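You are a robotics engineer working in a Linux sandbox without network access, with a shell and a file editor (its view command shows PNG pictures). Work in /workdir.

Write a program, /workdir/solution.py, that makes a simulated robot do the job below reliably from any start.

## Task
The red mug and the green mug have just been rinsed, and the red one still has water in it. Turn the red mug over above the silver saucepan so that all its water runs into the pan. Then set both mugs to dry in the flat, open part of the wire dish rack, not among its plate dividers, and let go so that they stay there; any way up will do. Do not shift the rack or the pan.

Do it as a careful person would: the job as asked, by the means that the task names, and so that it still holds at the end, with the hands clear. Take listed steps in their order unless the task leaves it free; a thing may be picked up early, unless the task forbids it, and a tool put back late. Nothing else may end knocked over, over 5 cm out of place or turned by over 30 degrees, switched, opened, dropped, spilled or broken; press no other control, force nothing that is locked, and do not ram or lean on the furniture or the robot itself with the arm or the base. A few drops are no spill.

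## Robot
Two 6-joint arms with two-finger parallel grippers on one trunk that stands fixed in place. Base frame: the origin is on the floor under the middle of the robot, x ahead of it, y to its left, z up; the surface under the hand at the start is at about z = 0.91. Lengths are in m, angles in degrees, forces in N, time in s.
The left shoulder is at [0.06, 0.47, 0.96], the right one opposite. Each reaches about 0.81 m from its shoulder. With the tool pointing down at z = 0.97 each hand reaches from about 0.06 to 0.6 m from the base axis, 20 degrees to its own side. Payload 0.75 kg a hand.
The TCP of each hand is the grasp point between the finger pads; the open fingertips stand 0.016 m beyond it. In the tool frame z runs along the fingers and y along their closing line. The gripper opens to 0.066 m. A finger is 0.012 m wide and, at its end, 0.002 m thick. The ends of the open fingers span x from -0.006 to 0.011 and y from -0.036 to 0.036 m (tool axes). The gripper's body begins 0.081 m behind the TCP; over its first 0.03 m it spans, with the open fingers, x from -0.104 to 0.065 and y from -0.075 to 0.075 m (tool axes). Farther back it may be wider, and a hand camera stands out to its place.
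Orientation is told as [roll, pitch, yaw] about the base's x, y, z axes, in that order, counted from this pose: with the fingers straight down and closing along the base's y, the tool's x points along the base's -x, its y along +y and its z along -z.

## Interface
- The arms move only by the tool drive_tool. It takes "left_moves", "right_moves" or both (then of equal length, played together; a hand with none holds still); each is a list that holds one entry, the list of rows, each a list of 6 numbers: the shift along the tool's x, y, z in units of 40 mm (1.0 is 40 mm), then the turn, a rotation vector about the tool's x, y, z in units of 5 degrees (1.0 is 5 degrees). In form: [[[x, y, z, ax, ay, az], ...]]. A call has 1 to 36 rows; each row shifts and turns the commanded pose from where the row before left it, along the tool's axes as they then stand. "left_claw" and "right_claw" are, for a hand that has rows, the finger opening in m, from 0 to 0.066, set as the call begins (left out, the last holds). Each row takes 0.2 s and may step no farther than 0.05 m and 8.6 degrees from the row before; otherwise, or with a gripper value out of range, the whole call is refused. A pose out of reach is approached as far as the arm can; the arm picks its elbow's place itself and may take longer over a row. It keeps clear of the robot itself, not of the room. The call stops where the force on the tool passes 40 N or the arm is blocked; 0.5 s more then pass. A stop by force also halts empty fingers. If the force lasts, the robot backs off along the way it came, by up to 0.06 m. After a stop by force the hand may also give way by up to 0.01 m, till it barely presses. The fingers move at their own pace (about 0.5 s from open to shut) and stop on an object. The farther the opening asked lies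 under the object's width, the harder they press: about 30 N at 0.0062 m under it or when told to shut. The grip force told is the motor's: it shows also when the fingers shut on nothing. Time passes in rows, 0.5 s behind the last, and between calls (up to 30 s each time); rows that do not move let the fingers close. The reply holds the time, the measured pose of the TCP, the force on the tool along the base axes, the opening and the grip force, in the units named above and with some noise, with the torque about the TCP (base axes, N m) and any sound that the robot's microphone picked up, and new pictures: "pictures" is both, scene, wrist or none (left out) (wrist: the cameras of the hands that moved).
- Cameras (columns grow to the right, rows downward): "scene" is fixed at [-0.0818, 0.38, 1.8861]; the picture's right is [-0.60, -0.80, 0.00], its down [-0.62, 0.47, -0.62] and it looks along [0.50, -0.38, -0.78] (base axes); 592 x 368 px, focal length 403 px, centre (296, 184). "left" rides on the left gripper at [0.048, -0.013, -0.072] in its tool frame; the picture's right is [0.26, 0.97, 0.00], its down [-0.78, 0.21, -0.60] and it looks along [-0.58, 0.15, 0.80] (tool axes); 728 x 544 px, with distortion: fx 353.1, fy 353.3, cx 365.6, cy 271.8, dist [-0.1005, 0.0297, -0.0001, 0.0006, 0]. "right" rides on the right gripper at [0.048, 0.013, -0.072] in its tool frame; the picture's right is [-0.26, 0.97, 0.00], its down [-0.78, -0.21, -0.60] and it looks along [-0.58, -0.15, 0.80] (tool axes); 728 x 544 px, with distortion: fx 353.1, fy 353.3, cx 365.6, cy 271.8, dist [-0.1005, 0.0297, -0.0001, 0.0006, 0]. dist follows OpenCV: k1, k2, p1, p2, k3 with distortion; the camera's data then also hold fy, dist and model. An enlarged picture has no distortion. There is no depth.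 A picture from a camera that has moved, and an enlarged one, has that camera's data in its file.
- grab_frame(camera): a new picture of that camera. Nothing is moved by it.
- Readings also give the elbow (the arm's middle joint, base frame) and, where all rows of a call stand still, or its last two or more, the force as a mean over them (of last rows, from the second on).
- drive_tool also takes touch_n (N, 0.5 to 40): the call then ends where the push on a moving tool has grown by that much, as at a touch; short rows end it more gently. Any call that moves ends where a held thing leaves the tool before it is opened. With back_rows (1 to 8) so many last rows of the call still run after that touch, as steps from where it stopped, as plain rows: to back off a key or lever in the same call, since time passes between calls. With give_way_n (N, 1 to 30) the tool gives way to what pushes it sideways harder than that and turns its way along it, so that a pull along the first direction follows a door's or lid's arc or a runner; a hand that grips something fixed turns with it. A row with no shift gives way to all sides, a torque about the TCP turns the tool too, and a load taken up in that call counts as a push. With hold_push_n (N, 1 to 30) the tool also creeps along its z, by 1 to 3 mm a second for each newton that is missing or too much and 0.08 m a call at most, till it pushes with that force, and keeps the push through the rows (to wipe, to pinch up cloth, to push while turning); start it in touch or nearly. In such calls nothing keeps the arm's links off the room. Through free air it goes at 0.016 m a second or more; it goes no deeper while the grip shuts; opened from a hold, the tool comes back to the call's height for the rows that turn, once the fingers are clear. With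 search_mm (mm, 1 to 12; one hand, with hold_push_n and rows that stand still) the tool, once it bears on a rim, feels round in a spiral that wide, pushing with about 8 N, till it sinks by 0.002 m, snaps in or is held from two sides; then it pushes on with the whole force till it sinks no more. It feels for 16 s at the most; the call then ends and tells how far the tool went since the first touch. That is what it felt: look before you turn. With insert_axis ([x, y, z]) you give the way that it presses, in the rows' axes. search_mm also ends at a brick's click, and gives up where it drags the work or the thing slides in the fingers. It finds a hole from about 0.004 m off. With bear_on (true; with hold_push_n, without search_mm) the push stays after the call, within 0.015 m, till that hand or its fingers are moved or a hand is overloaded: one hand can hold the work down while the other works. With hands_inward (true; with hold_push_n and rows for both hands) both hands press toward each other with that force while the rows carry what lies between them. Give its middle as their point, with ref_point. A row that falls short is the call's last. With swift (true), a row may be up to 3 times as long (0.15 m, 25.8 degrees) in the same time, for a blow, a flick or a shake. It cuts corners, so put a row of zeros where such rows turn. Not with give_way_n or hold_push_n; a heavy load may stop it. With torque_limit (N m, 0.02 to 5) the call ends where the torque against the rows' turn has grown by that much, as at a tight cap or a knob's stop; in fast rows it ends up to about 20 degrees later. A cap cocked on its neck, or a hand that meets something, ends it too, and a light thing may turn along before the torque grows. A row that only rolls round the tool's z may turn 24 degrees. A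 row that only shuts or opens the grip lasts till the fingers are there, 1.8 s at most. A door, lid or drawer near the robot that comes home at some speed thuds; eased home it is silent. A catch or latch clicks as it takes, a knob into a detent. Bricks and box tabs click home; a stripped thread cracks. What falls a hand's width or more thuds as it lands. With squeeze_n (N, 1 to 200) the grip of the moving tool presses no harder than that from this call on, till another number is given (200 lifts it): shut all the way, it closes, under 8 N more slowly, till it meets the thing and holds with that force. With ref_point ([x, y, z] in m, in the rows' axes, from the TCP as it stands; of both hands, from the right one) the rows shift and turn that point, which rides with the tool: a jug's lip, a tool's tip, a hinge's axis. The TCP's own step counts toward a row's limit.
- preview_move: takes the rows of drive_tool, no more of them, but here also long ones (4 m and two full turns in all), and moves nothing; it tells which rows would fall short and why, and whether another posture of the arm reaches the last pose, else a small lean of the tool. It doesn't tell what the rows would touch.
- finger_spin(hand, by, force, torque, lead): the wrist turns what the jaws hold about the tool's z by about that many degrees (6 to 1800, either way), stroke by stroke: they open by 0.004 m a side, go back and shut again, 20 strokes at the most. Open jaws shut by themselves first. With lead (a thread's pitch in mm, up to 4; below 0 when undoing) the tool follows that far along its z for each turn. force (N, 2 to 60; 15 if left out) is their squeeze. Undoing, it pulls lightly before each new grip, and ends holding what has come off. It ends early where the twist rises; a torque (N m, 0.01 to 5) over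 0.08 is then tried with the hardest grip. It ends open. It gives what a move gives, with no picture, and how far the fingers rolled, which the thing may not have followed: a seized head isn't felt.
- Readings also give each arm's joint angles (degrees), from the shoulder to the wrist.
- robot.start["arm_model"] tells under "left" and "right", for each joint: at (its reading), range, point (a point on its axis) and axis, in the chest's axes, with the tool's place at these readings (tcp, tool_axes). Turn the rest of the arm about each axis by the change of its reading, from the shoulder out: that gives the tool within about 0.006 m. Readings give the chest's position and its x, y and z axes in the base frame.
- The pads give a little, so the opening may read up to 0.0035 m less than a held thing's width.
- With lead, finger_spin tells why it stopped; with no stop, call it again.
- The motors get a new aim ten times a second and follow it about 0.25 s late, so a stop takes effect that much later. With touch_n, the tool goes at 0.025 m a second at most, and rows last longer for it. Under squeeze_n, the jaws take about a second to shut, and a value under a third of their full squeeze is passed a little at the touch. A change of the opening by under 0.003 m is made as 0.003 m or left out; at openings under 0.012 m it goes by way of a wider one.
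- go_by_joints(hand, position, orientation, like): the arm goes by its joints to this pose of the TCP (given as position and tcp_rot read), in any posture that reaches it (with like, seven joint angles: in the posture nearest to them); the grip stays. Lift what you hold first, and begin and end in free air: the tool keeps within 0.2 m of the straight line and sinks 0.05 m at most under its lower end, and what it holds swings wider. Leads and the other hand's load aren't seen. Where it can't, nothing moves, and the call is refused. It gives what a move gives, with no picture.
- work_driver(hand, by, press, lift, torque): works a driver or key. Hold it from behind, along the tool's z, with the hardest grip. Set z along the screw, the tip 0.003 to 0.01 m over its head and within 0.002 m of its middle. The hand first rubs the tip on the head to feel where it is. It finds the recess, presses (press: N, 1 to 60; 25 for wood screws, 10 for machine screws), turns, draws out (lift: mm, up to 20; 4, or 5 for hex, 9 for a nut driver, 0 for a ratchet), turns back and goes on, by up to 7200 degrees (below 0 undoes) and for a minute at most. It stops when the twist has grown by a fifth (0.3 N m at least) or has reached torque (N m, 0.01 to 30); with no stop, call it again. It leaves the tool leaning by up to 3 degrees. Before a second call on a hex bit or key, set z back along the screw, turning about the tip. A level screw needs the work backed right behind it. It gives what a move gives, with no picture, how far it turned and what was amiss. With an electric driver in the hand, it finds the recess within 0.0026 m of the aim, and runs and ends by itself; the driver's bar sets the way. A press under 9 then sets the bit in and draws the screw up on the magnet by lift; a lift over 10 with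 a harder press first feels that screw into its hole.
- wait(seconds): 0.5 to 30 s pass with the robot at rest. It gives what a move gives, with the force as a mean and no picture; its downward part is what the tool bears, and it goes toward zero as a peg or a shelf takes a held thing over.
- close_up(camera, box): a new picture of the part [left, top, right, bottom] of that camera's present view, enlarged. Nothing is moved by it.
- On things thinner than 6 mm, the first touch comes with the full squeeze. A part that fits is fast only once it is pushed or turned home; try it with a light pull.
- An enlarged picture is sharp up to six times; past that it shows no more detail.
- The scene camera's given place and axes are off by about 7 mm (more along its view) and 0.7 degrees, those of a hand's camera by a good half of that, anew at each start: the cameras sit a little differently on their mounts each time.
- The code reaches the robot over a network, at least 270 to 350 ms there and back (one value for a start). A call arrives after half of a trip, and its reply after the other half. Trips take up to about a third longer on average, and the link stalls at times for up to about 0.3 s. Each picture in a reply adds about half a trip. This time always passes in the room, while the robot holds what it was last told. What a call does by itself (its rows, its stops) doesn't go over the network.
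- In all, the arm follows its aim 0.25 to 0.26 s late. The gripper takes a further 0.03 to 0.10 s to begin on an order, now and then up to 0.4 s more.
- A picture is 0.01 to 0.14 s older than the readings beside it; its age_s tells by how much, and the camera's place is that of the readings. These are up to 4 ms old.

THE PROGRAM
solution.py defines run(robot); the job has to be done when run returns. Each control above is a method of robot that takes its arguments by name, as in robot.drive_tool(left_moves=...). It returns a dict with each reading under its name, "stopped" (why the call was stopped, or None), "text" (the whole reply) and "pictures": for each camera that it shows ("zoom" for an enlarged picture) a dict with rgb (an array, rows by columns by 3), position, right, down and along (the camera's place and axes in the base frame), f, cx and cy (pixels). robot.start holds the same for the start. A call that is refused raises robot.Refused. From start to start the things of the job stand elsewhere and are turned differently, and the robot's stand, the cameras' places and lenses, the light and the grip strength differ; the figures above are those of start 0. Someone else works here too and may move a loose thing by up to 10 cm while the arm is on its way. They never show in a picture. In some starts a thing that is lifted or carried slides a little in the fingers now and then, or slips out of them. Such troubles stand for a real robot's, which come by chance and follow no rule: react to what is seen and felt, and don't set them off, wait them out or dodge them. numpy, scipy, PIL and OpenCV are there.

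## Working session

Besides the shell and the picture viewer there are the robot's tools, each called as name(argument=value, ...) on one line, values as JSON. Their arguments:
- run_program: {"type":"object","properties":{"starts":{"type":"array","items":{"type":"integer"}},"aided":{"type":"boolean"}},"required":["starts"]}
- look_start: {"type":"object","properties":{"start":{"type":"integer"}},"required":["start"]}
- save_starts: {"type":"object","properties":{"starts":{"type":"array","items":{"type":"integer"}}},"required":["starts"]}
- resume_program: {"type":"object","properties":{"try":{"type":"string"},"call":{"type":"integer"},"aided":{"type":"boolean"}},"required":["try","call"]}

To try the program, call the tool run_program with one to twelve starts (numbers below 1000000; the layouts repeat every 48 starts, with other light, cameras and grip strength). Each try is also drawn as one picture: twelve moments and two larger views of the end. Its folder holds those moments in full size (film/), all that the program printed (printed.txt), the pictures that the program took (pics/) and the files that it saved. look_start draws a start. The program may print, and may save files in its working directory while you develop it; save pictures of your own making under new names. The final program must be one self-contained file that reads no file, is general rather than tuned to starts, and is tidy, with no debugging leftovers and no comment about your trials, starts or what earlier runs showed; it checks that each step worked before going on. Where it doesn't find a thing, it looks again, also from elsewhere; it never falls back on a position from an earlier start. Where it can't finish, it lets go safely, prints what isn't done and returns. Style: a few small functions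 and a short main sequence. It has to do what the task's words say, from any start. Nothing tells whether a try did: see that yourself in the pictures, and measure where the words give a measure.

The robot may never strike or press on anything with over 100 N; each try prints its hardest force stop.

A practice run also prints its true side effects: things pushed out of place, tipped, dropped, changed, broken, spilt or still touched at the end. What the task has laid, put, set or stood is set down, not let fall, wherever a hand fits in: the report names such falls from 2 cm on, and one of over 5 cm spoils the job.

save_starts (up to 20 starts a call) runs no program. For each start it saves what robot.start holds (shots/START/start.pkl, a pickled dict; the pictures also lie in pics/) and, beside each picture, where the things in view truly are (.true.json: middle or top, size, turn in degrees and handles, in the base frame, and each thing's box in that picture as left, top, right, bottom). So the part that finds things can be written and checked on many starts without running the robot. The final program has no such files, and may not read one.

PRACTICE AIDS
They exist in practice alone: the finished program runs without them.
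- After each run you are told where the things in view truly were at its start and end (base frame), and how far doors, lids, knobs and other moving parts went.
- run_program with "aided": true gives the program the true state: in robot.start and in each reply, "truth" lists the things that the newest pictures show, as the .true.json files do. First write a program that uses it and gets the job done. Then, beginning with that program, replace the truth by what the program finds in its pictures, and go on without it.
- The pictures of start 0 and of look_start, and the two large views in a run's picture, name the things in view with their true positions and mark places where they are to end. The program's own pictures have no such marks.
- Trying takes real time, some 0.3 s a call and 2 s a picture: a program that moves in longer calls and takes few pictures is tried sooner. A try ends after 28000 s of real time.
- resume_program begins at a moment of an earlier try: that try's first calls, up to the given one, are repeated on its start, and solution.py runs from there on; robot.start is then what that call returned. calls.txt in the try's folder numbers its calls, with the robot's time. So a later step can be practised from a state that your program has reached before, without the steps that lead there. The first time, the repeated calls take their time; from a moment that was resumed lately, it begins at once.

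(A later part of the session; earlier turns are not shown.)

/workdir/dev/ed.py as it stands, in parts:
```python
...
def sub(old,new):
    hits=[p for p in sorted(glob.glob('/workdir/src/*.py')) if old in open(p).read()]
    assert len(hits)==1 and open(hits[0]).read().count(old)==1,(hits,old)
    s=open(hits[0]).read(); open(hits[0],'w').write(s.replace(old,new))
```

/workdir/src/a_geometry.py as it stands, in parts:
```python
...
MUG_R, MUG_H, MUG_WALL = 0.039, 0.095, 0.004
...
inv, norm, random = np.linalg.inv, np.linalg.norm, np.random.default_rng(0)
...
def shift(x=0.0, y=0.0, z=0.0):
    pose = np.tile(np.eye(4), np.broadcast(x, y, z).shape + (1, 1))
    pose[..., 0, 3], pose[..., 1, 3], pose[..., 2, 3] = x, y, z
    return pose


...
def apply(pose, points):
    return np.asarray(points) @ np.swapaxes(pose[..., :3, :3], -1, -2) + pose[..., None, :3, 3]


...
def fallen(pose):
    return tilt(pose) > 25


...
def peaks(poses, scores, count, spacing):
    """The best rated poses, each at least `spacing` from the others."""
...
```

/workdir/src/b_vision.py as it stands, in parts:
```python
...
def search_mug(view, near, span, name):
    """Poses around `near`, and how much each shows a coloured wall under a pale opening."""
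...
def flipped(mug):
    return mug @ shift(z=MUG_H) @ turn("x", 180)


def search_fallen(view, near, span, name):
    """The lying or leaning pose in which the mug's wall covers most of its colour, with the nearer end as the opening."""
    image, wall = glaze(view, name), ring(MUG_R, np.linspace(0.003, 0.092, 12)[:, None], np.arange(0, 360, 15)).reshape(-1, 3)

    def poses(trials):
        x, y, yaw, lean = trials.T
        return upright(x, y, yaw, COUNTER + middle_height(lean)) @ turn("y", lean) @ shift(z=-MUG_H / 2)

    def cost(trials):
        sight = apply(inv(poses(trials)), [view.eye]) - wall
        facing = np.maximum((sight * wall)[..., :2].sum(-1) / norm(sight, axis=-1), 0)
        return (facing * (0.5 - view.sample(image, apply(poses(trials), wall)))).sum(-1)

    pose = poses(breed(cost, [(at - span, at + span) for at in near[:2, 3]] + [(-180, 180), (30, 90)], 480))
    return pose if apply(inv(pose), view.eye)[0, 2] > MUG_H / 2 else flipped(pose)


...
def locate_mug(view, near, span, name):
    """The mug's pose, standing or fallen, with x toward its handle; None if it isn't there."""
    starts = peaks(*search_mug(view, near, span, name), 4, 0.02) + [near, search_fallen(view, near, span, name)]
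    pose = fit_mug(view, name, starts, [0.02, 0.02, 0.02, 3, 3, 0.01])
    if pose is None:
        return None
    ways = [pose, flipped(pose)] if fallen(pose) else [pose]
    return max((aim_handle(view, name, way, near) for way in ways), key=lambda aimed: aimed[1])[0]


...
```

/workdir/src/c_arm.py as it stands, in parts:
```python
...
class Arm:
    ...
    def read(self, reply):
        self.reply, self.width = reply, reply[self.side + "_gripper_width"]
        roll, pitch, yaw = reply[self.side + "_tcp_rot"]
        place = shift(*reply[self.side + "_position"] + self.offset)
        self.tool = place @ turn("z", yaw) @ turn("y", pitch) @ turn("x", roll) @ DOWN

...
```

```bash
cd /workdir && cat src/e_kitchen.py src/f_job.py; cat dev/tail.py; ls dev
```

```text
# ---------------------------------------------------------------- keeping track of things

Finder = namedtuple("Finder", "search locate size height")
FINDERS = {RACK: Finder(search_rack, locate_rack, 0.26, 0.05), PAN: Finder(search_pan, locate_pan, 0.26, PAN_H),
           RED: Finder(partial(search_mug, name=RED), partial(locate_mug, name=RED), 0.15, MUG_H),
           GREEN: Finder(partial(search_mug, name=GREEN), partial(locate_mug, name=GREEN), 0.15, MUG_H)}
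WIDE, OPEN, RELEASED = 0.066, 0.042, 0.03


class Kitchen:
    """The arms, where things stand now and stood at first as the scene camera sees it, and where each mug goes next."""

    def __init__(self, robot):
        self.robot, self.places, self.first = robot, {}, {}
        self.bound_for = {RED: PAN, GREEN: RACK}
        self.arms = [Arm(robot, "left"), Arm(robot, "right")]
        self.camera = View(robot.start["pictures"]["scene"])

    def park(self, but=None):
        for arm in self.arms:
            if arm is not but:
                arm.park()

    def close_up(self, name, near):
        size, half = self.camera.rgb.shape[1::-1], FINDERS[name].size * self.camera.scale(near)
        middle = np.clip(self.camera.project(near[:3, 3] + [0, 0, 0.06]), 0, size)
        box = np.clip([middle - half, middle + half], 0, size).astype(int).ravel().tolist()
        return View(self.robot.close_up(camera="scene", box=box)["pictures"]["zoom"])

    def hand_view(self, arm, near, distance, aside=0):
        self.park(but=arm)
        arm.swing(plan_look(arm, near, distance, aside), claw=OPEN)
        return arm.look()

    def views(self, name):
        """Views that may show the thing, each with where and how widely to search it; the likeliest first."""
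        self.park()
        if name in self.places:
            yield self.close_up(name, self.places[name]), self.places[name], 0.11
        overview = View(self.robot.grab_frame(camera="scene")["pictures"]["scene"])
        for guess in peaks(*FINDERS[name].search(overview, upright(0.55, 0), 0.42), 4, 0.1):
            yield self.close_up(name, guess), guess, 0.07
        for arm in self.arms:
            for x, y in ((0.38, 0.15), (0.65, 0.15), (0.5, 0.38)):
                near = upright(x, np.copysign(y, arm.shoulder[1]))
                yield self.hand_view(arm, near, 0.36), near, 0.2

    def in_rack(self, pose, middle, half_x, half_y):
        return (np.abs((inv(self.places[RACK]) @ pose)[:2, 3] - [0, middle]) < [half_x, half_y]).all()

    def locate(self, name, view, near, span):
        """The thing's pose, standing on the counter or the rack's floor; None if this view doesn't show it."""
        pose = FINDERS[name].locate(view, near, span)
        if pose is None:
            return None
        raised = name in (RED, GREEN) and self.in_rack(onto_plane(view, pose, MUG_H, COUNTER), 0, 0.2, 0.15)
        return onto_plane(view, pose, FINDERS[name].height, COUNTER + RACK_FLOOR * raised)

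    def find(self, name):
        for view in self.views(name):
            pose = self.locate(name, *view)
            if pose is not None:
                self.places[name] = pose
                self.first.setdefault(name, pose)
                return pose
        raise Setback(f"the {name} is not to be seen")

    def glance(self, name):
        """Whether the scene camera, with the arms where they are, sees that a thing has been moved."""
        seen = self.locate(name, self.close_up(name, self.places[name]), self.places[name], 0.11)
        moved = seen is not None and apart(seen, self.places[name]) > 0.015
        if moved:
            self.places[name] = seen
        return moved

    def inspect(self, arm, name):
        """Look at a mug from close by, where its handle shows best."""
        place = self.places[name]
        seen = self.locate(name, self.hand_view(arm, place, 0.27), place, 0.12)
        if seen is None:
            raise Setback(f"the {name} is not where it was")
        self.places[name] = seen if apart(seen, place) > 0.04 else turned_like(place, seen)

    def align(self, arm):
        """Tie an arm's readings to the scene camera's by a look at the rack."""
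        rack = self.places[RACK]
        for aside in (0, 25, -25):
            seen = track_rack(self.hand_view(arm, rack @ shift(0, RACK_FLAT / 2), 0.36, aside), rack)
            if seen is not None:
                return arm.correct((rack @ inv(seen) @ arm.tool - arm.tool)[:3, 3])
        raise Setback(f"the {arm.side} hand's camera doesn't see the rack")

    def holder(self, name):
        return next((arm for arm in self.arms if arm.load == name), None)

    def racked(self, mug):
        return self.in_rack(mug @ shift(z=MUG_H / 2), RACK_FLAT, 0.18, 0.055)

    def next_use(self, arm, name):
        field = distance_field(self.places, name)
        if self.bound_for[name] == PAN:
            return Pouring(arm, field, self.places[PAN])
        flat = self.places[RACK] @ shift(0, RACK_FLAT, RACK_FLOOR)
        return Putting(arm, field, flat, [(-0.15, 0.15), (-0.03, 0.03)], upright(flat[0, 3], arm.shoulder[1]))

    def passing(self, arm, name):
        """Standing a mug for another grasp, on the strip of counter where the mugs stood at first."""
        x, y = np.array([self.first[thing][:2, 3] for thing in (RED, GREEN, PAN)]).T
        near, far = x[:2].min(), x[:2].max() + 0.02
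        wish = upright(far, np.clip(self.places[self.bound_for[name]][1, 3], -0.05, 0.05))
        return Putting(arm, distance_field(self.places, name), upright(0, 0), [(near, far), (y.min(), y.max())], wish)


# ---------------------------------------------------------------- handling the mugs

def confirm(name, expected, seen, within):
    """The pose at which a mug was seen, if that is about where it was expected."""
    if seen is None or apart(seen @ shift(z=MUG_H), expected @ shift(z=MUG_H)) > within:
        raise Setback(f"the {name} has been moved")
    return turned_like(seen, expected)


def approach(arm, name, mug, way, claw):
    """Go along the way toward a mug, all but the last step, steering by the hand's camera. Returns the mug's pose."""
    arm.swing(mug @ way[0], claw=claw)
    arm.settle(0.005)
    mug = confirm(name, mug, locate_mug(arm.look(), mug, 0.04, name), 0.025)
    for stage in way[1:-1]:
        arm.follow([mug @ stage], metres=0.015)
        arm.settle(0.004)
        mug = confirm(name, mug, fit_mug(arm.look(), name, [mug], [0.008, 0.008, 0.008, 2, 2, 0.01], 0.12), 0.012)
    return mug


def measure_grasp(arm):
    """Look how the mug sits in the fingers, which keep to one spot of its rim. Returns how far it has slid."""
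    starts = arm.tool @ turn("y", [0, -12, 12, -24, 24]) @ inv(arm.grasp)
    mug = fit_mug(arm.look(), arm.load, starts, [0.006, 0.006, 0.006, 6, 6, 0.01], 0.12)
    if mug is None:
        return 0.0
    grasp = inv(mug) @ arm.tool
    spots = [np.degrees(np.arctan2(pose[1, 3], pose[0, 3])) for pose in (arm.grasp, grasp)]
    arm.grasp = turn("z", spots[0] - spots[1]) @ grasp
    return norm(apply(mug, MUG_BALLS[:, :3]) - apply(starts[0], MUG_BALLS[:, :3]), axis=1).max()


def pick_up(arm, name, mug, grasp, back, pitch):
    mug = approach(arm, name, mug, way_in(grasp), OPEN)
    arm.follow([mug @ grasp], metres=0.008)
    arm.settle(0.002)
    arm.load, arm.grasp = name, grasp
    arm.follow([arm.goal] * 5, claw=0.0)
    arm.follow(way_up(arm, mug, back, 0, pitch)[1:] @ grasp, metres=0.008)
    measure_grasp(arm)


def drag(arm, name, way, mugs):
    sag = arm.bias
    lower(arm, approach(arm, name, mugs[0], way, WIDE) @ way[-1])
    try:
        arm.follow(mugs[1:] @ inv(mugs[0]) @ arm.goal, metres=0.006, degrees=3)
    finally:
        arm.bias = sag
        arm.follow([shift(z=0.06) @ arm.goal])


def fetch(kitchen, name):
    """Pick a mug up with a grasp that serves its next use or, failing that, with one to pass it on. Returns the arm."""
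    arms = sorted(kitchen.arms, key=lambda arm: norm(arm.shoulder - kitchen.places[kitchen.bound_for[name]][:3, 3]))
    kitchen.inspect(arms[0], name)
    for use in (kitchen.next_use, kitchen.passing):
        for arm in arms:
            plan = plan_grasp(kitchen.places[name], use(arm, name))
            if plan is not None:
                kitchen.park(but=arm)
                pick_up(arm, name, kitchen.places[name], *plan)
                return arm
    for arm in arms if fallen(kitchen.places[name]) else []:
        plan = plan_drag(kitchen.places[name], kitchen.passing(arm, name))
        if plan is not None:
            kitchen.park(but=arm)
            drag(arm, name, *plan)
            raise Setback(f"the fallen {name} had to be turned first")
    raise Setback(f"no hand can take the {name}")


def bring(kitchen, arm, use, needed=-0.3):
    """Carry the held mug to where its use begins; plan anew if it slid or a thing was moved meanwhile.

    Returns the mug's path from there, or None if there is none with the `needed` margin.
    """
    for _ in range(3):
        path = plan_path(use(arm, arm.load), needed)
        if path is None:
            break
        arm.swing(path[0] @ arm.grasp)
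        arm.settle(0.005)
        moved = [kitchen.glance(name) for name in FINDERS if name != arm.load]
        if measure_grasp(arm) < 0.012 and not any(moved):
            break
    return path


def pour(arm, path):
    tools = path @ arm.grasp
    try:
        for part in np.array_split(tools[1:], 5):
            arm.follow(part, degrees=2.5)
            arm.trim()
        arm.robot.wait(seconds=2)
        measure_grasp(arm)
        if tilt(arm.tool @ inv(arm.grasp)) < 115:
            raise Setback("the mug has not turned over")
    finally:
        way_back = arm.onward(tools[::-1])
        for first in range(0, len(way_back), 5):
            arm.follow(way_back[first:first + 5])
            arm.trim()


def lower(arm, spot):
    """Let the tool down toward `spot` in small steps, till it stays behind because the mug is borne."""
    for height in np.arange(0.015, -0.06, -0.006):
        before = arm.tool[2, 3]
        arm.follow([shift(z=height) @ spot], metres=0.004)
        if before - arm.tool[2, 3] > 0.003:
            arm.trim()
        elif arm.tool[2, 3] > arm.aim[2, 3] + 0.003:
            break
    if abs(arm.tool[2, 3] - spot[2, 3]) > 0.018:
        raise Setback("the mug is not borne where it should be")


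def put_down(arm, path):
    tools, sag = path @ arm.grasp, arm.bias
    try:
        arm.follow(tools[1:-1], metres=0.015)
        arm.settle(0.004)
        lower(arm, tools[-1])
        arm.load, arm.bias = None, np.zeros(6)
        arm.follow([arm.tool] * 4, claw=RELEASED)
    finally:
        arm.bias = sag
        arm.follow(arm.onward(tools[::-1]), metres=0.02)


def set_down(kitchen, arm, path=None):
    """Stand the held mug at the end of the path, or else on the counter, and see that it stands."""
    name = arm.load
    path = bring(kitchen, arm, kitchen.passing) if path is None else path
    if path is None:
        raise Setback(f"the {name} can't be set down")
    put_down(arm, path)
    kitchen.places[name] = path[-1]
    kitchen.find(name)


# ---------------------------------------------------------------- the job

def survey(kitchen):
    """find the rack, the saucepan and the mugs"""
    for name in FINDERS:
        kitchen.find(name)
    for arm in kitchen.arms:
        kitchen.align(arm)


def empty_red_mug(kitchen):
    """pour the red mug's water into the saucepan"""
    if not kitchen.holder(RED) and fallen(kitchen.find(RED)):
        print("Not done: the red mug has fallen over, and what it held is spilt")
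    else:
        arm = kitchen.holder(RED) or fetch(kitchen, RED)
        path = bring(kitchen, arm, kitchen.next_use)
        if path is None:
            set_down(kitchen, arm)
            raise Setback("pouring needs another grasp")
        pour(arm, path)
    kitchen.bound_for[RED] = RACK


def rack_mugs(kitchen):
    """stand both mugs in the flat part of the rack"""
    for name in [arm.load for arm in kitchen.arms if arm.load] + [GREEN, RED]:
        if arm := kitchen.holder(name):
            set_down(kitchen, arm, bring(kitchen, arm, kitchen.next_use, needed=0.5))
        elif not kitchen.racked(kitchen.find(name)):
            arm = fetch(kitchen, name)
            set_down(kitchen, arm, bring(kitchen, arm, kitchen.next_use))
    kitchen.find(RACK)
    if not all(kitchen.racked(kitchen.find(name)) for name in (RED, GREEN)):
        raise Setback("a mug is not yet in the flat part of the rack")


def clear_hands(kitchen):
    """put everything down and take the hands away"""
    for arm in kitchen.arms:
        if arm.load:
            set_down(kitchen, arm)
    kitchen.park()


def persist(step, kitchen):
    for _ in range(7):
        try:
            step(kitchen)
            return True
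        except (Setback, kitchen.robot.Refused) as setback:
            print("Setback:", setback)
    return False


def run(robot):
    kitchen, steps = Kitchen(robot), [survey, empty_red_mug, rack_mugs]
    while steps and persist(steps[0], kitchen):
        steps.pop(0)
    if not persist(clear_hands, kitchen):
        steps.append(clear_hands)
    for step in steps:
        print("Not done:", step.__doc__)


import pickle,builtins,time,traceback
_out=open('out.txt','w')
LOG=[]
def now(): return next((r['t'] for n,k,r in LOG[::-1] if 't' in r),0)
def print(*a,**k): builtins.print(f'[{len(LOG)-1} {now():.0f}]',*a,file=_out,flush=True,**k)
np.set_printoptions(suppress=True,linewidth=200,precision=3)
def d6(A,B):
    s=untwist(inv(A)@B); return np.r_[s[:3]*1000,np.degrees(s[3:])].round(1)
def pz(T): return None if T is None else f'({T[0,3]:.3f} {T[1,3]:.3f} {T[2,3]:.3f} h{heading(T):.0f} t{tilt(T):.0f})'
def TRUTH(name,T):
    tr=next((r['truth'] for n,k,r in LOG[::-1] if r.get('truth')),None)
    if not tr or T is None: return ''
    if name==RACK: c=[upright(*o['top'][:2],o['yaw'])@shift(0,0.083) for o in tr if o['name']=='dish rack' and 'top' in o]; return 'T'+pz(c[0]) if c else ''
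    if name==PAN: c=[upright(*o['centre'][:2],o['yaw'])@shift(-0.0825) for o in tr if o['name']=='saucepan']; return 'T'+pz(c[0]) if c else ''
    c=sorted([o for o in tr if o['name']=='mug'],key=lambda o:norm(np.array(o['centre'])-apply(T,[0.019,0,0.047])[0]))
    if not c: return ''
    o=c[0]
    if o['tilt']>45: return f"T{o['centre']} yaw{o['yaw']} tilt{o['tilt']} mine {apply(T,[0.019,0,0.0475])[0]} axis {heading(T@turn('y',-90)):.0f}"
    return 'T'+pz(upright(*o['centre'][:2],o['yaw'],o['centre'][2]-0.0475)@shift(-0.019))+f" tilt{o['tilt']}"
class Proxy:
    def __init__(s,r): s.r=r; s.start=r.start; s.Refused=r.Refused; LOG.append(('start',{},r.start))
    def __getattr__(s,n):
        def call(**k):
            r=getattr(s.r,n)(**k); LOG.append((n,k,r))
            if 'sound' in r['text'] or 'heard' in r['text']: print('SOUND',[l for l in r['text'].split('\n') if 'sound' in l or 'heard' in l])
            if r.get('stopped') or 'out of reach' in r['text']: print('STOP',r.get('stopped'),[l[:150] for l in r['text'].split('\n') if 'reach' in l])
            return r
        return call
def trace(owner,name,after=None,before=None):
    f=globals()[name] if owner is None else getattr(owner,name)
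    def g(*a,**k):
        if before: before(*a,**k)
        r=f(*a,**k)
        if after: after(r,*a,**k)
        return r
    if owner is None: globals()[name]=g
    else: setattr(owner,name,g)
N={}
def _fo(r,*a):
    r=(0,round(r[1]/a[0].scale(a[3]@shift(z=MUG_H))),round(r[2]/a[0].scale(a[3]@shift(z=MUG_H))))
    if r[1]>=N.get('m',(0,0))[0]: N['m']=r[1:]
def note():
    s=' '.join(f'{k}={v}' for k,v in N.items()); N.clear(); return s
trace(None,'fit_outline',_fo)
trace(None,'fit_rack',lambda r,*a:N.update(rack=round(float(r[0]),2)))
trace(None,'search_pan',lambda r,*a:N.update(pan=round(float(r[1].max()),2),at=r[0][r[1].argmax()][:2,3]))
trace(Kitchen,'locate',lambda r,s,name,v,near,span:print('locate',name,span,pz(r),TRUTH(name,r if r is not None else near),note()))
trace(Arm,'correct',lambda r,s,e:print('align',s.side,(e*1000).round(),note()))
trace(None,'confirm',None,lambda name,e,s,w:print('  confirm',None if s is None else ((s@shift(z=MUG_H)-e@shift(z=MUG_H))[:3,3]*1000).round(1),pz(s),note()))
def tip(g):
    g=turn('z',-heading(g@DOWN))@g; p=apply(g,[0.0025,0,0.016])[0]; return f'tip(lean {np.degrees(np.arctan2(g[0,2],-g[2,2])):.0f} t {p[0]*1000:.1f} r {p[1]*1000:.1f} z {p[2]*1000:.1f})'
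def _mg0(arm): N['old']=arm.grasp
def _mg(r,arm):
    old=N.pop('old'); m=arm.tool@inv(arm.grasp); print('  grasp slid %.1f'%(r*1000),tip(old),tip(arm.grasp),'w',arm.width,pz(m),TRUTH(arm.load,m),note())
trace(None,'measure_grasp',_mg,_mg0)
_optimise=optimise
def optimise(rate,bounds,count,needed=0.0):
    best=_optimise(rate,bounds,count,-99); margins,cost=rate(*best[:,None,None]); least=np.array([m.min() for m in margins])
    if len(bounds)>3: print('plan',least.round(1),best.round(2),'%.2f'%cost[0,0])
    return best if least.min()>needed else None
trace(None,'lower',lambda r,arm,spot:print('  lowered',((arm.tool-spot)[:3,3]*1000).round(1),((arm.tool-arm.aim)[:3,3]*1000).round(1),arm.reply[arm.side+'_wrist_force'],pz(arm.tool@inv(arm.grasp)) if arm.load else ''))
for _n in ('pick_up','pour','put_down','drag'): trace(None,_n,None,lambda arm,*a,_n=_n:print('==',_n,arm.side))
_run=run
def run(robot):
    t=time.process_time()
    try: globals().get('experiment',_run)(Proxy(robot))
    except Exception: print(traceback.format_exc()); raise
    finally: print('END cpu %.0f'%(time.process_time()-t)); pickle.dump(LOG,open('log.pkl','wb'))
base.py
ed.py
err.pkl
exp_grip.py
exp_slip.py
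hand.pkl
kin0.py
l_calls.py
l_edge.py
l_force.py
l_grasp.py
l_lay.py
l_lying.py
l_pics.py
l_tip.py
lib.py
m1.py
m2.py
pan.pkl
rk.py
survey.pkl
t_coarse.py
t_drag.py
t_err.py
t_fallplan.py
t_fill.py
t_grasp.py
t_grasp2.py
t_grasp3.py
t_grasp4.py
t_hand.py
t_hand2.py
t_left.py
t_loc.py
t_lying.py
t_neg.py
t_pan.py
t_pan2.py
t_pan3.py
t_ph.py
t_plan.py
t_plan2.py
t_pour.py
t_rack.py
t_rack2.py
t_reg.py
t_ridge.py
t_rk.py
t_rk2.py
t_rk3.py
t_rk4.py
t_rk5.py
t_sole.py
tail.py
viz.py
x_cap.py
x_drop.py
x_go.py
x_resume.py
```

```bash
cd /workdir && for f in dev/t_lying.py dev/t_sole.py dev/t_reg.py dev/t_drag.py dev/t_plan.py dev/t_grasp4.py dev/lib.py dev/x_resume.py dev/x_go.py dev/x_drop.py dev/ed.py; do echo "## $f"; cat $f; done; ls runs | tail -40
```

```text
## dev/t_lying.py
exec(open('/workdir/dev/lib.py').read())
import os
if not os.path.exists('v/lying.pkl') or len(sys.argv)>1:
    C=[]
    for run in sorted(os.path.basename(d) for d in glob.glob('runs/01[89]*')+glob.glob('runs/0[2-9]*') if os.path.exists(d+'/log.pkl')):
        L=pickle.load(open(f'runs/{run}/log.pkl','rb')); seen=set()
        for i,(nm,k,r) in enumerate(L):
            ly=[o for o in r.get('truth') or [] if o['name']=='mug' and o['tilt']>30 and o['centre'][2]<0.99 and o['centre'][2]>0.9]
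            if ly and r.get('pictures'):
                for c,p in r['pictures'].items():
                    v=View(p); P=np.array(ly[0]['centre']); key=(c,tuple((v.eye*10).round()),tuple((P*50).round()))
                    if c=='scene' or not v.shows(P) or key in seen or norm(P-v.eye)<0.15: continue
                    seen.add(key); name=max((RED,GREEN),key=lambda nm:v.sample(blur(glaze(v,nm),0.02*v.focal[0]/norm(P-v.eye)),P[None])[0])
                    C.append((run,i,c,p,name,ly[0]))
    for run,i in (('024_start23',49),('024_start23',52)):
        c,p=next(iter(pickle.load(open(f'runs/{run}/log.pkl','rb'))[i][2]['pictures'].items())); C.append((run,i,c,p,GREEN,dict(centre=[0.84,0.42,0.94],yaw=0,tilt=-1)))
    pickle.dump(C,open('v/lying.pkl','wb'))
C=pickle.load(open('v/lying.pkl','rb'))
_fo=fit_outline; M=[]
def fit_outline(*a):
    r=_fo(*a); M.append(r[1:]); return r
_ah=aim_handle; H=[]
def aim_handle(*a):
    r=_ah(*a); H.append(round(float(r[1]),2)); return r
ims=[]
for run,i,c,p,name,o in C:
    v=View(p); P=np.array(o['centre']); u=v.project(P); h=0.11*v.focal[0]/norm(P-v.eye)
    M.clear(); H.clear(); t=time.time(); T=locate_mug(v,upright(P[0]+0.04,P[1]-0.03),0.11,name); t=time.time()-t
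    im=canvas(v); e=None
    if T is not None: 
        draw_mug(im,v,T); T=onto_plane(v,T,MUG_H,COUNTER); e=((apply(T,[0.019,0,0.0475])[0]-P)*1000).round(),round(wrap(heading(T)-o['yaw'])),round(tilt(T)),o['tilt']
    m=max(M); print(run,i,c,name,'%.2f'%(m[0]/m[1]),M.index(m),H,e,'%.1fs'%t)
    A=np.array([[110/h,0,110-110/h*u[0]],[0,110/h,110-110/h*u[1]]])
    im=cv2.warpAffine(im,A,(220,220),flags=cv2.INTER_AREA); cv2.putText(im,f'{run[:3]} {run[9:]} {i}',(3,15),0,0.45,(0,255,255),1); ims.append(im)
while len(ims)%8: ims.append(ims[0]*0)
cv2.imwrite('v/lying.png',np.vstack([np.hstack(ims[i:i+8]) for i in range(0,len(ims),8)]))
## dev/t_sole.py
exec(open('/workdir/dev/lib.py').read())
C=pickle.load(open('v/lying.pkl','rb'))
_fo=fit_outline; M=[]
def fit_outline(*a):
    r=_fo(*a); M.append(r[1:]); return r
for run,i,c,p,name,o in C[:20]+C[36:41]:
    v=View(p); P=np.array(o['centre']); S=search_fallen(v,upright(P[0],P[1]),0.05,name); out=[]
    for r in (0.032,0.033,0.034,0.035,0.036,None):
        M.clear(); SOLE=(r,0.0); T=fit_mug(v,name,[flipped(S) if r else S],[0.02,0.02,0.02,3,3,0.01],0) if r else None
        if r is None: SOLE=(0.034,0); fit_mug(v,name,[S],[0.02,0.02,0.02,3,3,0.01],0)
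        out.append('%.0f'%(M[0][0]/v.scale(S@shift(z=MUG_H/2))))
    print(run,i,c,'%.0f'%(1000*(apply(inv(S),v.eye)[0,2]-MUG_H)),*out)
## dev/t_reg.py
exec(open('/workdir/dev/lib.py').read())
import re
OLD={}
for f in sorted(glob.glob('old/v18/[ab]_*.py')): exec(open(f).read(),OLD)
for run in sys.argv[1:]:
    L=pickle.load(open(f'{run}/log.pkl','rb')); o=[]
    for l in open(f'{run}/out.txt'):
        m=re.match(r'\[(\d+) \d+\] locate (\w+ mug) (\S+) (None|\(\S+ \S+ \S+ h\S+ t0\)) T\((\S+) (\S+) (\S+) h(\S+) t0\) tilt(\d+)',l)
        if not m or int(m[1])>170 or (m[4]=='None' and len(o)>16): continue
        p=list(L[int(m[1])][2]['pictures'].values())[0]; near=upright(float(m[5])+0.01,float(m[6])-0.01,float(m[8])+90,float(m[7]))
        a=OLD['locate_mug'](OLD['View'](p),near,float(m[3]),m[2]); b=locate_mug(View(p),near,float(m[3]),m[2])
        if a is None or b is None: o.append(f'{m[1]}:{a is not None}/{b is not None}{"" if b is None else "F"*int(fallen(b))}')
        else: o.append(f'{m[1]}:{apart(a,b)*1000:.0f},{wrap(heading(a)-float(m[8])):.0f}/{wrap(heading(b)-float(m[8])):.0f}'+'F'*int(fallen(b)))
    print(run[5:],*o,flush=True)
## dev/t_drag.py
exec(open('/workdir/dev/lib.py').read())
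np.set_printoptions(precision=2)
class R: pass
_optimise=optimise
def optimise(rate,bounds,count,needed=0.0):
    global LEAST,BEST
    best=_optimise(rate,bounds,count,-99); margins,cost=rate(*best[:,None,None]); LEAST=np.array([m.min() for m in margins]); BEST=best
    return best if LEAST.min()>needed else None
def grasp(K):
    for use,arm in [(u,a) for u in (K.next_use,K.passing) for a in K.arms]:
        p=plan_grasp(K.places[RED],use(arm,RED))
        if p is not None: return f'OK {arm.side[0]}-{use.__name__[:4]} {LEAST.min():.1f}({LEAST.argmin()}) lean {BEST[2]:.0f}'
for s in map(int,sys.argv[1:]):
    rng=np.random.default_rng(s)
    r=R(); r.start=pickle.load(open(f'shots/{s}/start.pkl','rb')); K=Kitchen(r); L,Rt=K.arms
    K.places=start_truth(s); K.first=dict(K.places); K.bound_for[RED]=RACK
    K.places[GREEN]=K.places[RACK]@shift(0.12*np.sign(K.places[RACK][1,0]),RACK_FLAT,RACK_FLOOR)
    for yaw in (-90,-45,0,45):
        y=rng.uniform(0,0.3); roll=rng.choice([-64,64]); F=distance_field(K.places,RED)
        for x in np.arange(0.7,0.2,-0.005):
            K.places[RED]=upright(x,y,yaw,COUNTER+MUG_R)@turn('y',90)@turn('z',roll)@shift(z=-MUG_H/2)
            if x<K.places[RACK][0,3]-0.15 and gap(F,K.places[RED],MUG_BALLS)>0.003: break
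        o=[grasp(K)]
        if o[0] is None:
            for arm in K.arms:
                t=time.time(); p=plan_drag(K.places[RED],K.passing(arm,RED)); o.append(f'{arm.side[0]}-drag {LEAST.min():.1f}({LEAST.argmin()}) {BEST} {time.time()-t:.0f}s')
                if p is not None: K.places[RED]=p[1][-1]; o.append(grasp(K)); break
        print(s,f'{x:.2f} {y:.2f}',yaw,roll,*o,flush=True)
## dev/t_plan.py
exec(open('/workdir/dev/lib.py').read())
np.set_printoptions(precision=2)
class R: pass
_optimise=optimise
def optimise(rate,bounds,count,needed=0.0):
    global LEAST,BEST
    best=_optimise(rate,bounds,count,-99); margins,cost=rate(*best[:,None,None]); LEAST=min(m.min() for m in margins); BEST=best
    return best if LEAST>needed else None
for s in map(int,sys.argv[1:]):
    r=R(); r.start=pickle.load(open(f'shots/{s}/start.pkl','rb')); K=Kitchen(r); L,Rt=K.arms
    K.places=start_truth(s); K.first=dict(K.places); o=[]; t=time.time()
    p=plan_grasp(K.places[RED],K.next_use(Rt,RED)); o.append(f'pour {LEAST:.1f} lift {BEST[3]:.2f} {BEST[4]:.0f} in {(K.places[RED]@p[0]-K.places[RED])[0,3]/.036:.1f} back {BEST[-1]:.2f}' if p else 'none')
    if p is None: print(s,o); continue
    Rt.grasp=p[0]; plan_path(K.next_use(Rt,RED),-0.3); o.append(f'{LEAST:.1f}')
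    def put(arm,name,uses):
        for use in uses:
            path=plan_path(use(arm,name),0.5 if arm is Rt and use==K.next_use else -0.3); o.append(f'{use.__name__[:4]} {LEAST:.1f}')
            if path is not None: K.places[name]=upright(*path[-1][:2,3],heading(path[-1]),use(arm,name).frame[2,3]); o.append(f'@{path[-1][0,3]:.2f},{path[-1][1,3]:.2f} b{BEST[3]:.2f}'); return
    K.bound_for[RED]=RACK; put(Rt,RED,[K.next_use,K.passing])
    for name in [GREEN,RED,GREEN,RED]:
        if K.racked(K.places[name]): continue
        arms=sorted(K.arms,key=lambda arm:norm(arm.shoulder-K.places[RACK][:3,3])); o.append('| '+name[0])
        for use,arm in [(u,a) for u in (K.next_use,K.passing) for a in arms]:
            p=plan_grasp(K.places[name],use(arm,name)); o.append(f'{arm.side[0]}-{use.__name__[:4]} {LEAST:.1f}')
            if p is not None: o.append(f'b{BEST[3]:.2f} in {(K.places[name]@p[0]-K.places[name])[0,3]/.036:.1f}'); arm.grasp=p[0]; put(arm,name,[K.next_use,K.passing]); break
    print(s,*o,'OK' if K.racked(K.places[RED]) and K.racked(K.places[GREEN]) else 'FAIL','%.0fs'%(time.time()-t),flush=True)
## dev/t_grasp4.py
__name__='x'; exec(open('/workdir/dev/t_grasp.py').read())
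C=pickle.load(open('v/grasps.pkl','rb')); rng=np.random.default_rng(1); bad=0; n=0; E=[]; SH=[]
_fo=fit_outline; M=[]
def fit_outline(*a):
    r=_fo(*a); M.append(r); return r
class A: pass
t=time.time()
for d,i,p,tool,g,new,tt in C[int(sys.argv[1])::int(sys.argv[2])]:
    v=View(p); name=max((RED,GREEN),key=lambda n:(glaze(v,n)>0.9).sum()); res=[]
    for k in range(3):
        pert=np.zeros(6) if k==0 else np.r_[rng.normal(0,[0.003,0.001,0.003]),np.radians([rng.normal(0,2),(-1)**k*rng.uniform(8,20),rng.normal(0,3)])]
        a=A(); a.tool=tool; a.grasp=g@twist(pert); a.load=name; a.look=lambda:v; M.clear()
        if abs(tip(a.grasp)[0])>45: continue
        measure_grasp(a); res.append(np.r_[tip(a.grasp),round(tilt(tool@inv(a.grasp))-tt)]); m=max(M,key=lambda m:m[1]); SH.append(m[1]/m[2])
    res=np.array(res); spread=np.ptp(res,axis=0); E.append(spread); n+=1
    if spread[0]>5 or spread[3]>5 or abs(res[:,4]).max()>9: print(d,i,tip(g),*res,flush=True); bad+=1
print(n,bad,'spread',np.mean(E,0),'share',np.percentile(SH,[0,5,50]),'%.1fs'%((time.time()-t)/n/3))
## dev/lib.py
import glob,sys,pickle,json,time
sys.path.insert(0,'/workdir')
from montage import montage
for _f in sorted(glob.glob('/workdir/src/*.py')): exec(compile(open(_f).read(),_f,'exec'))
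np.set_printoptions(suppress=True,linewidth=200,precision=3)
def load(path):
    d=json.load(open(path.replace('.png','.json')))
    d={k:(np.array(v,float) if isinstance(v,list) else v) for k,v in d.items()}
    d['rgb']=cv2.imread(path)[...,::-1].copy(); return d
def canvas(v,k=1): return cv2.resize(v.rgb[...,::-1].astype(np.uint8),None,fx=k,fy=k,interpolation=cv2.INTER_CUBIC)
def dots(im,v,P,col=(0,255,255),k=1,r=1):
    for u in (v.project(P)+0.5)*k-0.5:
        if (np.abs(u)<5000).all(): cv2.circle(im,tuple((u*16).astype(int)),int(16*r),col,-1,cv2.LINE_AA,4)
def draw_mug(im,v,T,k=1,col=(0,255,255)):
    dots(im,v,apply(T,mug_outline(apply(inv(T),v.eye)[0])[0]),col,k,0.7); dots(im,v,apply(T,HANDLE),(255,255,0),k,1.5)
def true_things(T):
    out={}
    mugs=sorted([o for o in T if o['name']=='mug' and o['centre'][1]>-0.4],key=lambda o:o['centre'][1])
    for c,o in zip((RED,GREEN),mugs): out[c]=upright(*o['centre'][:2],o['yaw'])@shift(-0.019)
    for o in T:
        if o['name']=='saucepan': out[PAN]=upright(*o['centre'][:2],o['yaw'])@shift(-0.0825)
        if o['name']=='dish rack' and 'top' in o: out[RACK]=upright(*o['top'][:2],o['yaw'])@shift(0,0.083)
    return out
def start_truth(s):
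    T=[]
    for k in (s,s%48,s%48+48):
        try: T=json.load(open(f'/workdir/shots/{k}/pics/000_scene.true.json'))['things']
        except FileNotFoundError: continue
        t=true_things(T)
        if len(t)==4: return t
    return t
def diff(A,B): return np.round(np.r_[(A[:3,3]-B[:3,3])*1000,wrap(heading(A)-heading(B))]).astype(int)
## dev/x_resume.py

import glob,re
def restore(robot):
    """Rebuild the kitchen of the resumed try."""
    for d in sorted(glob.glob('/workdir/runs/0*_start*')):
        try: lines=open(d+'/calls.txt').read()
        except OSError: continue
        if d.split('/')[-1] not in TRIES: continue
        L=pickle.load(open(d+'/log.pkl','rb'))
        hit=[i for i,(n,k,r) in enumerate(L) if 'left_position' in r and abs(r['t']-robot.start['t'])<0.3 and norm(np.subtract(r['left_position'],robot.start['left_position']))<0.003]
        if hit: break
    now_=robot.start; robot.start=L[0][2]; K=Kitchen(robot); robot.start=now_; print('resumed',d,hit)
    for l in open(d+'/out.txt'):
        if int(l[1:].split()[0])>hit[0]: break
        m=re.search(r'locate (.*?) 0.\d+ \((\S+) (\S+) (\S+) h(\S+) t0',l)
        if m and ' 0.12 ' not in l: K.places[m[1]]=upright(float(m[2]),float(m[3]),float(m[5]),float(m[4])); K.first.setdefault(m[1],K.places[m[1]])
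        m=re.search(r'align (\w+) \[(.*?)\]',l)
        if m: K.arms[m[1]=='right'].correct(np.array(m[2].split(),float)/1000)
    for a in K.arms: a.read(now_); a.goal=a.aim=a.tool
    K.bound_for[RED]=RACK
    return K
TRIES=['020_start1041','019_start2','019_start21','019_start23','019_start7','018_start10']
## dev/x_go.py

def experiment(robot):
    kitchen=restore(robot)
    for step in (rack_mugs,clear_hands): print(step.__name__,persist(step,kitchen))
## dev/x_drop.py

_pick=pick_up; DROPPED=set()
def pick_up(arm,name,mug,grasp,back,pitch):
    if name in DROPPED: return _pick(arm,name,mug,grasp,back,pitch)
    mug=reach_into(arm,name,mug,grasp); DROPPED.add(name)
    arm.load,arm.grasp=name,grasp
    arm.follow([arm.goal]*5,claw=0.0)
    n=4+int(abs(mug[1,3])*1e5)%4
    arm.follow(way_up(arm,mug,back,0,pitch)[1:n]@grasp,metres=0.008)
    print('== LET SLIP',name,n,pz(arm.tool@inv(grasp)),'fingers',(mug@grasp-mug)[:2,3]/.036)
    arm.follow([arm.goal]*4,claw=0.009)
    arm.follow([arm.goal]*4,claw=0.0)
def experiment(robot):
    kitchen=Kitchen(robot); kitchen.bound_for[RED]=RACK
    for step in (survey,rack_mugs,clear_hands): print(step.__name__,persist(step,kitchen))
## dev/ed.py
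import glob
def sub(old,new):
    hits=[p for p in sorted(glob.glob('/workdir/src/*.py')) if old in open(p).read()]
    assert len(hits)==1 and open(hits[0]).read().count(old)==1,(hits,old)
    s=open(hits[0]).read(); open(hits[0],'w').write(s.replace(old,new))
017_start0
017_start1
017_start10
017_start45
018_start10
018_start12
018_start14
018_start22
018_start31
018_start38
018_start39
018_start40
018_start43
018_start46
018_start47
018_start9
019_start0
019_start16
019_start2
019_start21
019_start23
019_start26
019_start29
019_start7
020_start1009
020_start1011
020_start1013
020_start1018
020_start1020
020_start1022
020_start1027
020_start1033
020_start1039
020_start1041
020_start1048
020_start1054
021_start1041
022_start1041
023_start1041
024_start23
```

```bash
cd /workdir && cp -r src old/v21 && python3 - <<'E'
exec(open('dev/ed.py').read())
sub('''    """The lying or leaning pose in which the mug's wall covers most of its colour, with the nearer end as the opening."""''',
'''    """The lying or leaning pose in which the mug's wall covers most of its colour, both ways round."""''')
sub('''    return pose if apply(inv(pose), view.eye)[0, 2] > MUG_H / 2 else flipped(pose)
''','''    return [pose, flipped(pose)]
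''')
sub('''    starts = peaks(*search_mug(view, near, span, name), 4, 0.02) + [near, search_fallen(view, near, span, name)]
''','''    starts = [*peaks(*search_mug(view, near, span, name), 4, 0.02), near, *search_fallen(view, near, span, name)]
''')
sub('''    ways = [pose, flipped(pose)] if fallen(pose) else [pose]
''','''    eye = apply(inv(pose @ shift(z=MUG_H / 2)), view.eye)[0]
    ends_hidden = fallen(pose) and abs(eye[2]) < MUG_H / 2 + 0.15 * norm(eye)
    ways = [pose, flipped(pose)] if ends_hidden else [pose]
''')
E
sed -i "s/m=max(M); print(run,i,c,name,'%.2f'%(m\[0\]\/m\[1\]),M.index(m),H,e/m=max(M); print(run,i,c,name,'%.2f'%(m[0]\/m[1]),M.index(m),'%.2f'%(min(M[-1][0],M[-2][0])\/max(m[0],1)),H,e/" dev/t_lying.py
python3 dev/t_lying.py
```

```text
018_start10 138 zoom red mug 0.53 5 0.84 [0.39] (array([-13.,   3.,  -1.]), 0, 90, 89) 1.1s
018_start10 145 left red mug 0.40 6 0.94 [0.47] (array([  5., -18.,  -2.]), -5, 90, 89) 0.9s
018_start10 147 left red mug 0.72 6 0.75 [0.15] (array([ 8., -1., -2.]), -4, 90, 89) 1.0s
018_start10 149 left red mug 0.54 5 0.67 [0.45] (array([-6.,  0., -1.]), -6, 90, 89) 1.1s
018_start10 152 right red mug 0.16 6 0.98 [] None 0.9s
018_start10 154 right red mug 0.45 6 0.63 [0.34] (array([-11.,  49.,   0.]), -1, 90, 89) 1.0s
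019_start2 41 zoom green mug 0.47 6 0.98 [0.01] (array([16.,  8., 27.]), -1, 90, 89) 0.9s
019_start2 43 left green mug 0.53 6 0.97 [0.16] (array([13., -8., -1.]), 3, 90, 89) 0.8s
019_start21 41 zoom green mug 0.67 5 0.73 [0.49] (array([ 6., -3.,  1.]), 1, 90, 89) 0.8s
019_start21 43 left green mug 0.61 5 0.74 [0.5] (array([-0.,  8.,  1.]), 6, 90, 89) 0.8s
019_start23 35 zoom green mug 0.62 6 0.69 [0.45] (array([-9.,  5., -2.]), 1, 90, 89) 0.9s
019_start23 37 left green mug 0.66 5 0.73 [0.31] (array([ 4., 17., -0.]), 2, 90, 89) 1.0s
019_start29 113 zoom red mug 0.61 5 0.73 [0.51] (array([-8.,  4.,  0.]), 1, 90, 89) 1.1s
019_start29 116 left red mug 0.69 6 0.83 [0.2] (array([ 1.,  5., -0.]), 2, 90, 89) 1.0s
019_start29 121 right red mug 0.10 1 0.41 [] None 1.0s
019_start7 49 zoom green mug 0.44 5 0.92 [0.44] (array([-12.,  17., -10.]), 1, 90, 89) 1.1s
019_start7 52 left green mug 0.44 5 0.59 [0.44] (array([ 13., -18.,   2.]), -1, 90, 89) 1.1s
020_start1041 131 zoom red mug 0.08 5 1.00 [] None 0.7s
020_start1041 134 left red mug 0.67 5 0.83 [0.02, 0.01] (array([ 6.,  7., -2.]), 2, 90, 89) 1.0s
021_start1041 3 zoom red mug 0.50 6 0.98 [0.21] (array([-12.,  -8.,   0.]), 3, 90, 89) 1.1s
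021_start1041 7 left red mug 0.68 5 0.88 [0.02, 0.01] (array([ 7.,  7., -1.]), 3, 90, 89) 1.2s
021_start1041 9 left red mug 0.70 6 0.99 [0.14, 0.27] (array([ 9.,  4., -1.]), 1, 90, 89) 1.3s
021_start1041 12 left red mug 0.58 6 0.83 [0.18, 0.15] (array([ 8.,  4., -1.]), 1, 90, 89) 1.4s
022_start1041 3 zoom red mug 0.08 5 0.92 [] None 0.9s
022_start1041 8 left red mug 0.66 5 0.84 [0.02, 0.01] (array([ 7.,  7., -1.]), 3, 90, 89) 1.2s
022_start1041 10 left red mug 0.67 5 0.84 [0.34, 0.07] (array([ 1.,  2., -1.]), 0, 90, 89) 1.3s
022_start1041 12 left red mug 0.61 5 0.88 [0.32, 0.07] (array([ 3.,  2., -1.]), 0, 90, 89) 1.3s
023_start1041 3 zoom red mug 0.09 6 0.87 [] None 0.7s
023_start1041 8 left red mug 0.68 5 0.84 [0.02, 0.01] (array([ 7.,  8., -1.]), 3, 90, 89) 0.9s
023_start1041 11 left red mug 0.63 5 0.92 [0.39, 0.08] (array([ 1.,  1., -1.]), 0, 90, 89) 0.9s
023_start1041 13 left red mug 0.63 5 0.90 [0.32, 0.09] (array([ 3.,  2., -1.]), 0, 90, 89) 1.3s
023_start1041 24 zoom red mug 0.15 6 0.91 [] None 0.8s
023_start1041 27 left red mug 0.78 6 0.99 [0.01, 0.01] (array([ 4.,  8., -2.]), 0, 90, 89) 1.1s
023_start1041 30 left red mug 0.62 5 0.42 [0.1] (array([ 2., 10., -0.]), -1, 90, 89) 1.1s
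023_start1041 34 left red mug 0.12 5 0.98 [] None 1.1s
024_start23 2 zoom green mug 0.64 5 0.71 [0.43] (array([-9.,  4., -1.]), 2, 90, 89) 1.1s
024_start23 4 left green mug 0.65 5 0.87 [0.3] (array([ 4., 17., -0.]), 2, 90, 89) 1.0s
024_start23 6 left green mug 0.70 6 0.84 [0.4, 0.16] (array([ 3., 14.,  0.]), 1, 90, 89) 1.1s
024_start23 8 left green mug 0.70 5 0.99 [0.35, 0.08] (array([ 3., 11.,  0.]), 1, 90, 89) 1.4s
024_start23 22 zoom green mug 0.65 5 0.56 [0.31] (array([-10.,   3.,  -1.]), 0, 90, 89) 1.0s
024_start23 24 left green mug 0.60 6 0.87 [0.02, 0.01] (array([ 3., 12., -2.]), 0, 90, 89) 0.9s
024_start23 31 left green mug 0.20 6 0.98 [] None 0.7s
024_start23 34 left green mug 0.24 5 0.74 [] None 0.7s
024_start23 39 left green mug 0.20 5 0.93 [] None 0.8s
024_start23 47 zoom green mug 0.56 5 0.70 [0.24] (array([-9.,  5.,  4.]), 3, 52, 52) 0.8s
024_start23 49 zoom green mug 0.14 5 0.81 [] None 0.7s
024_start23 52 left green mug 0.19 0 0.40 [] None 1.0s
```

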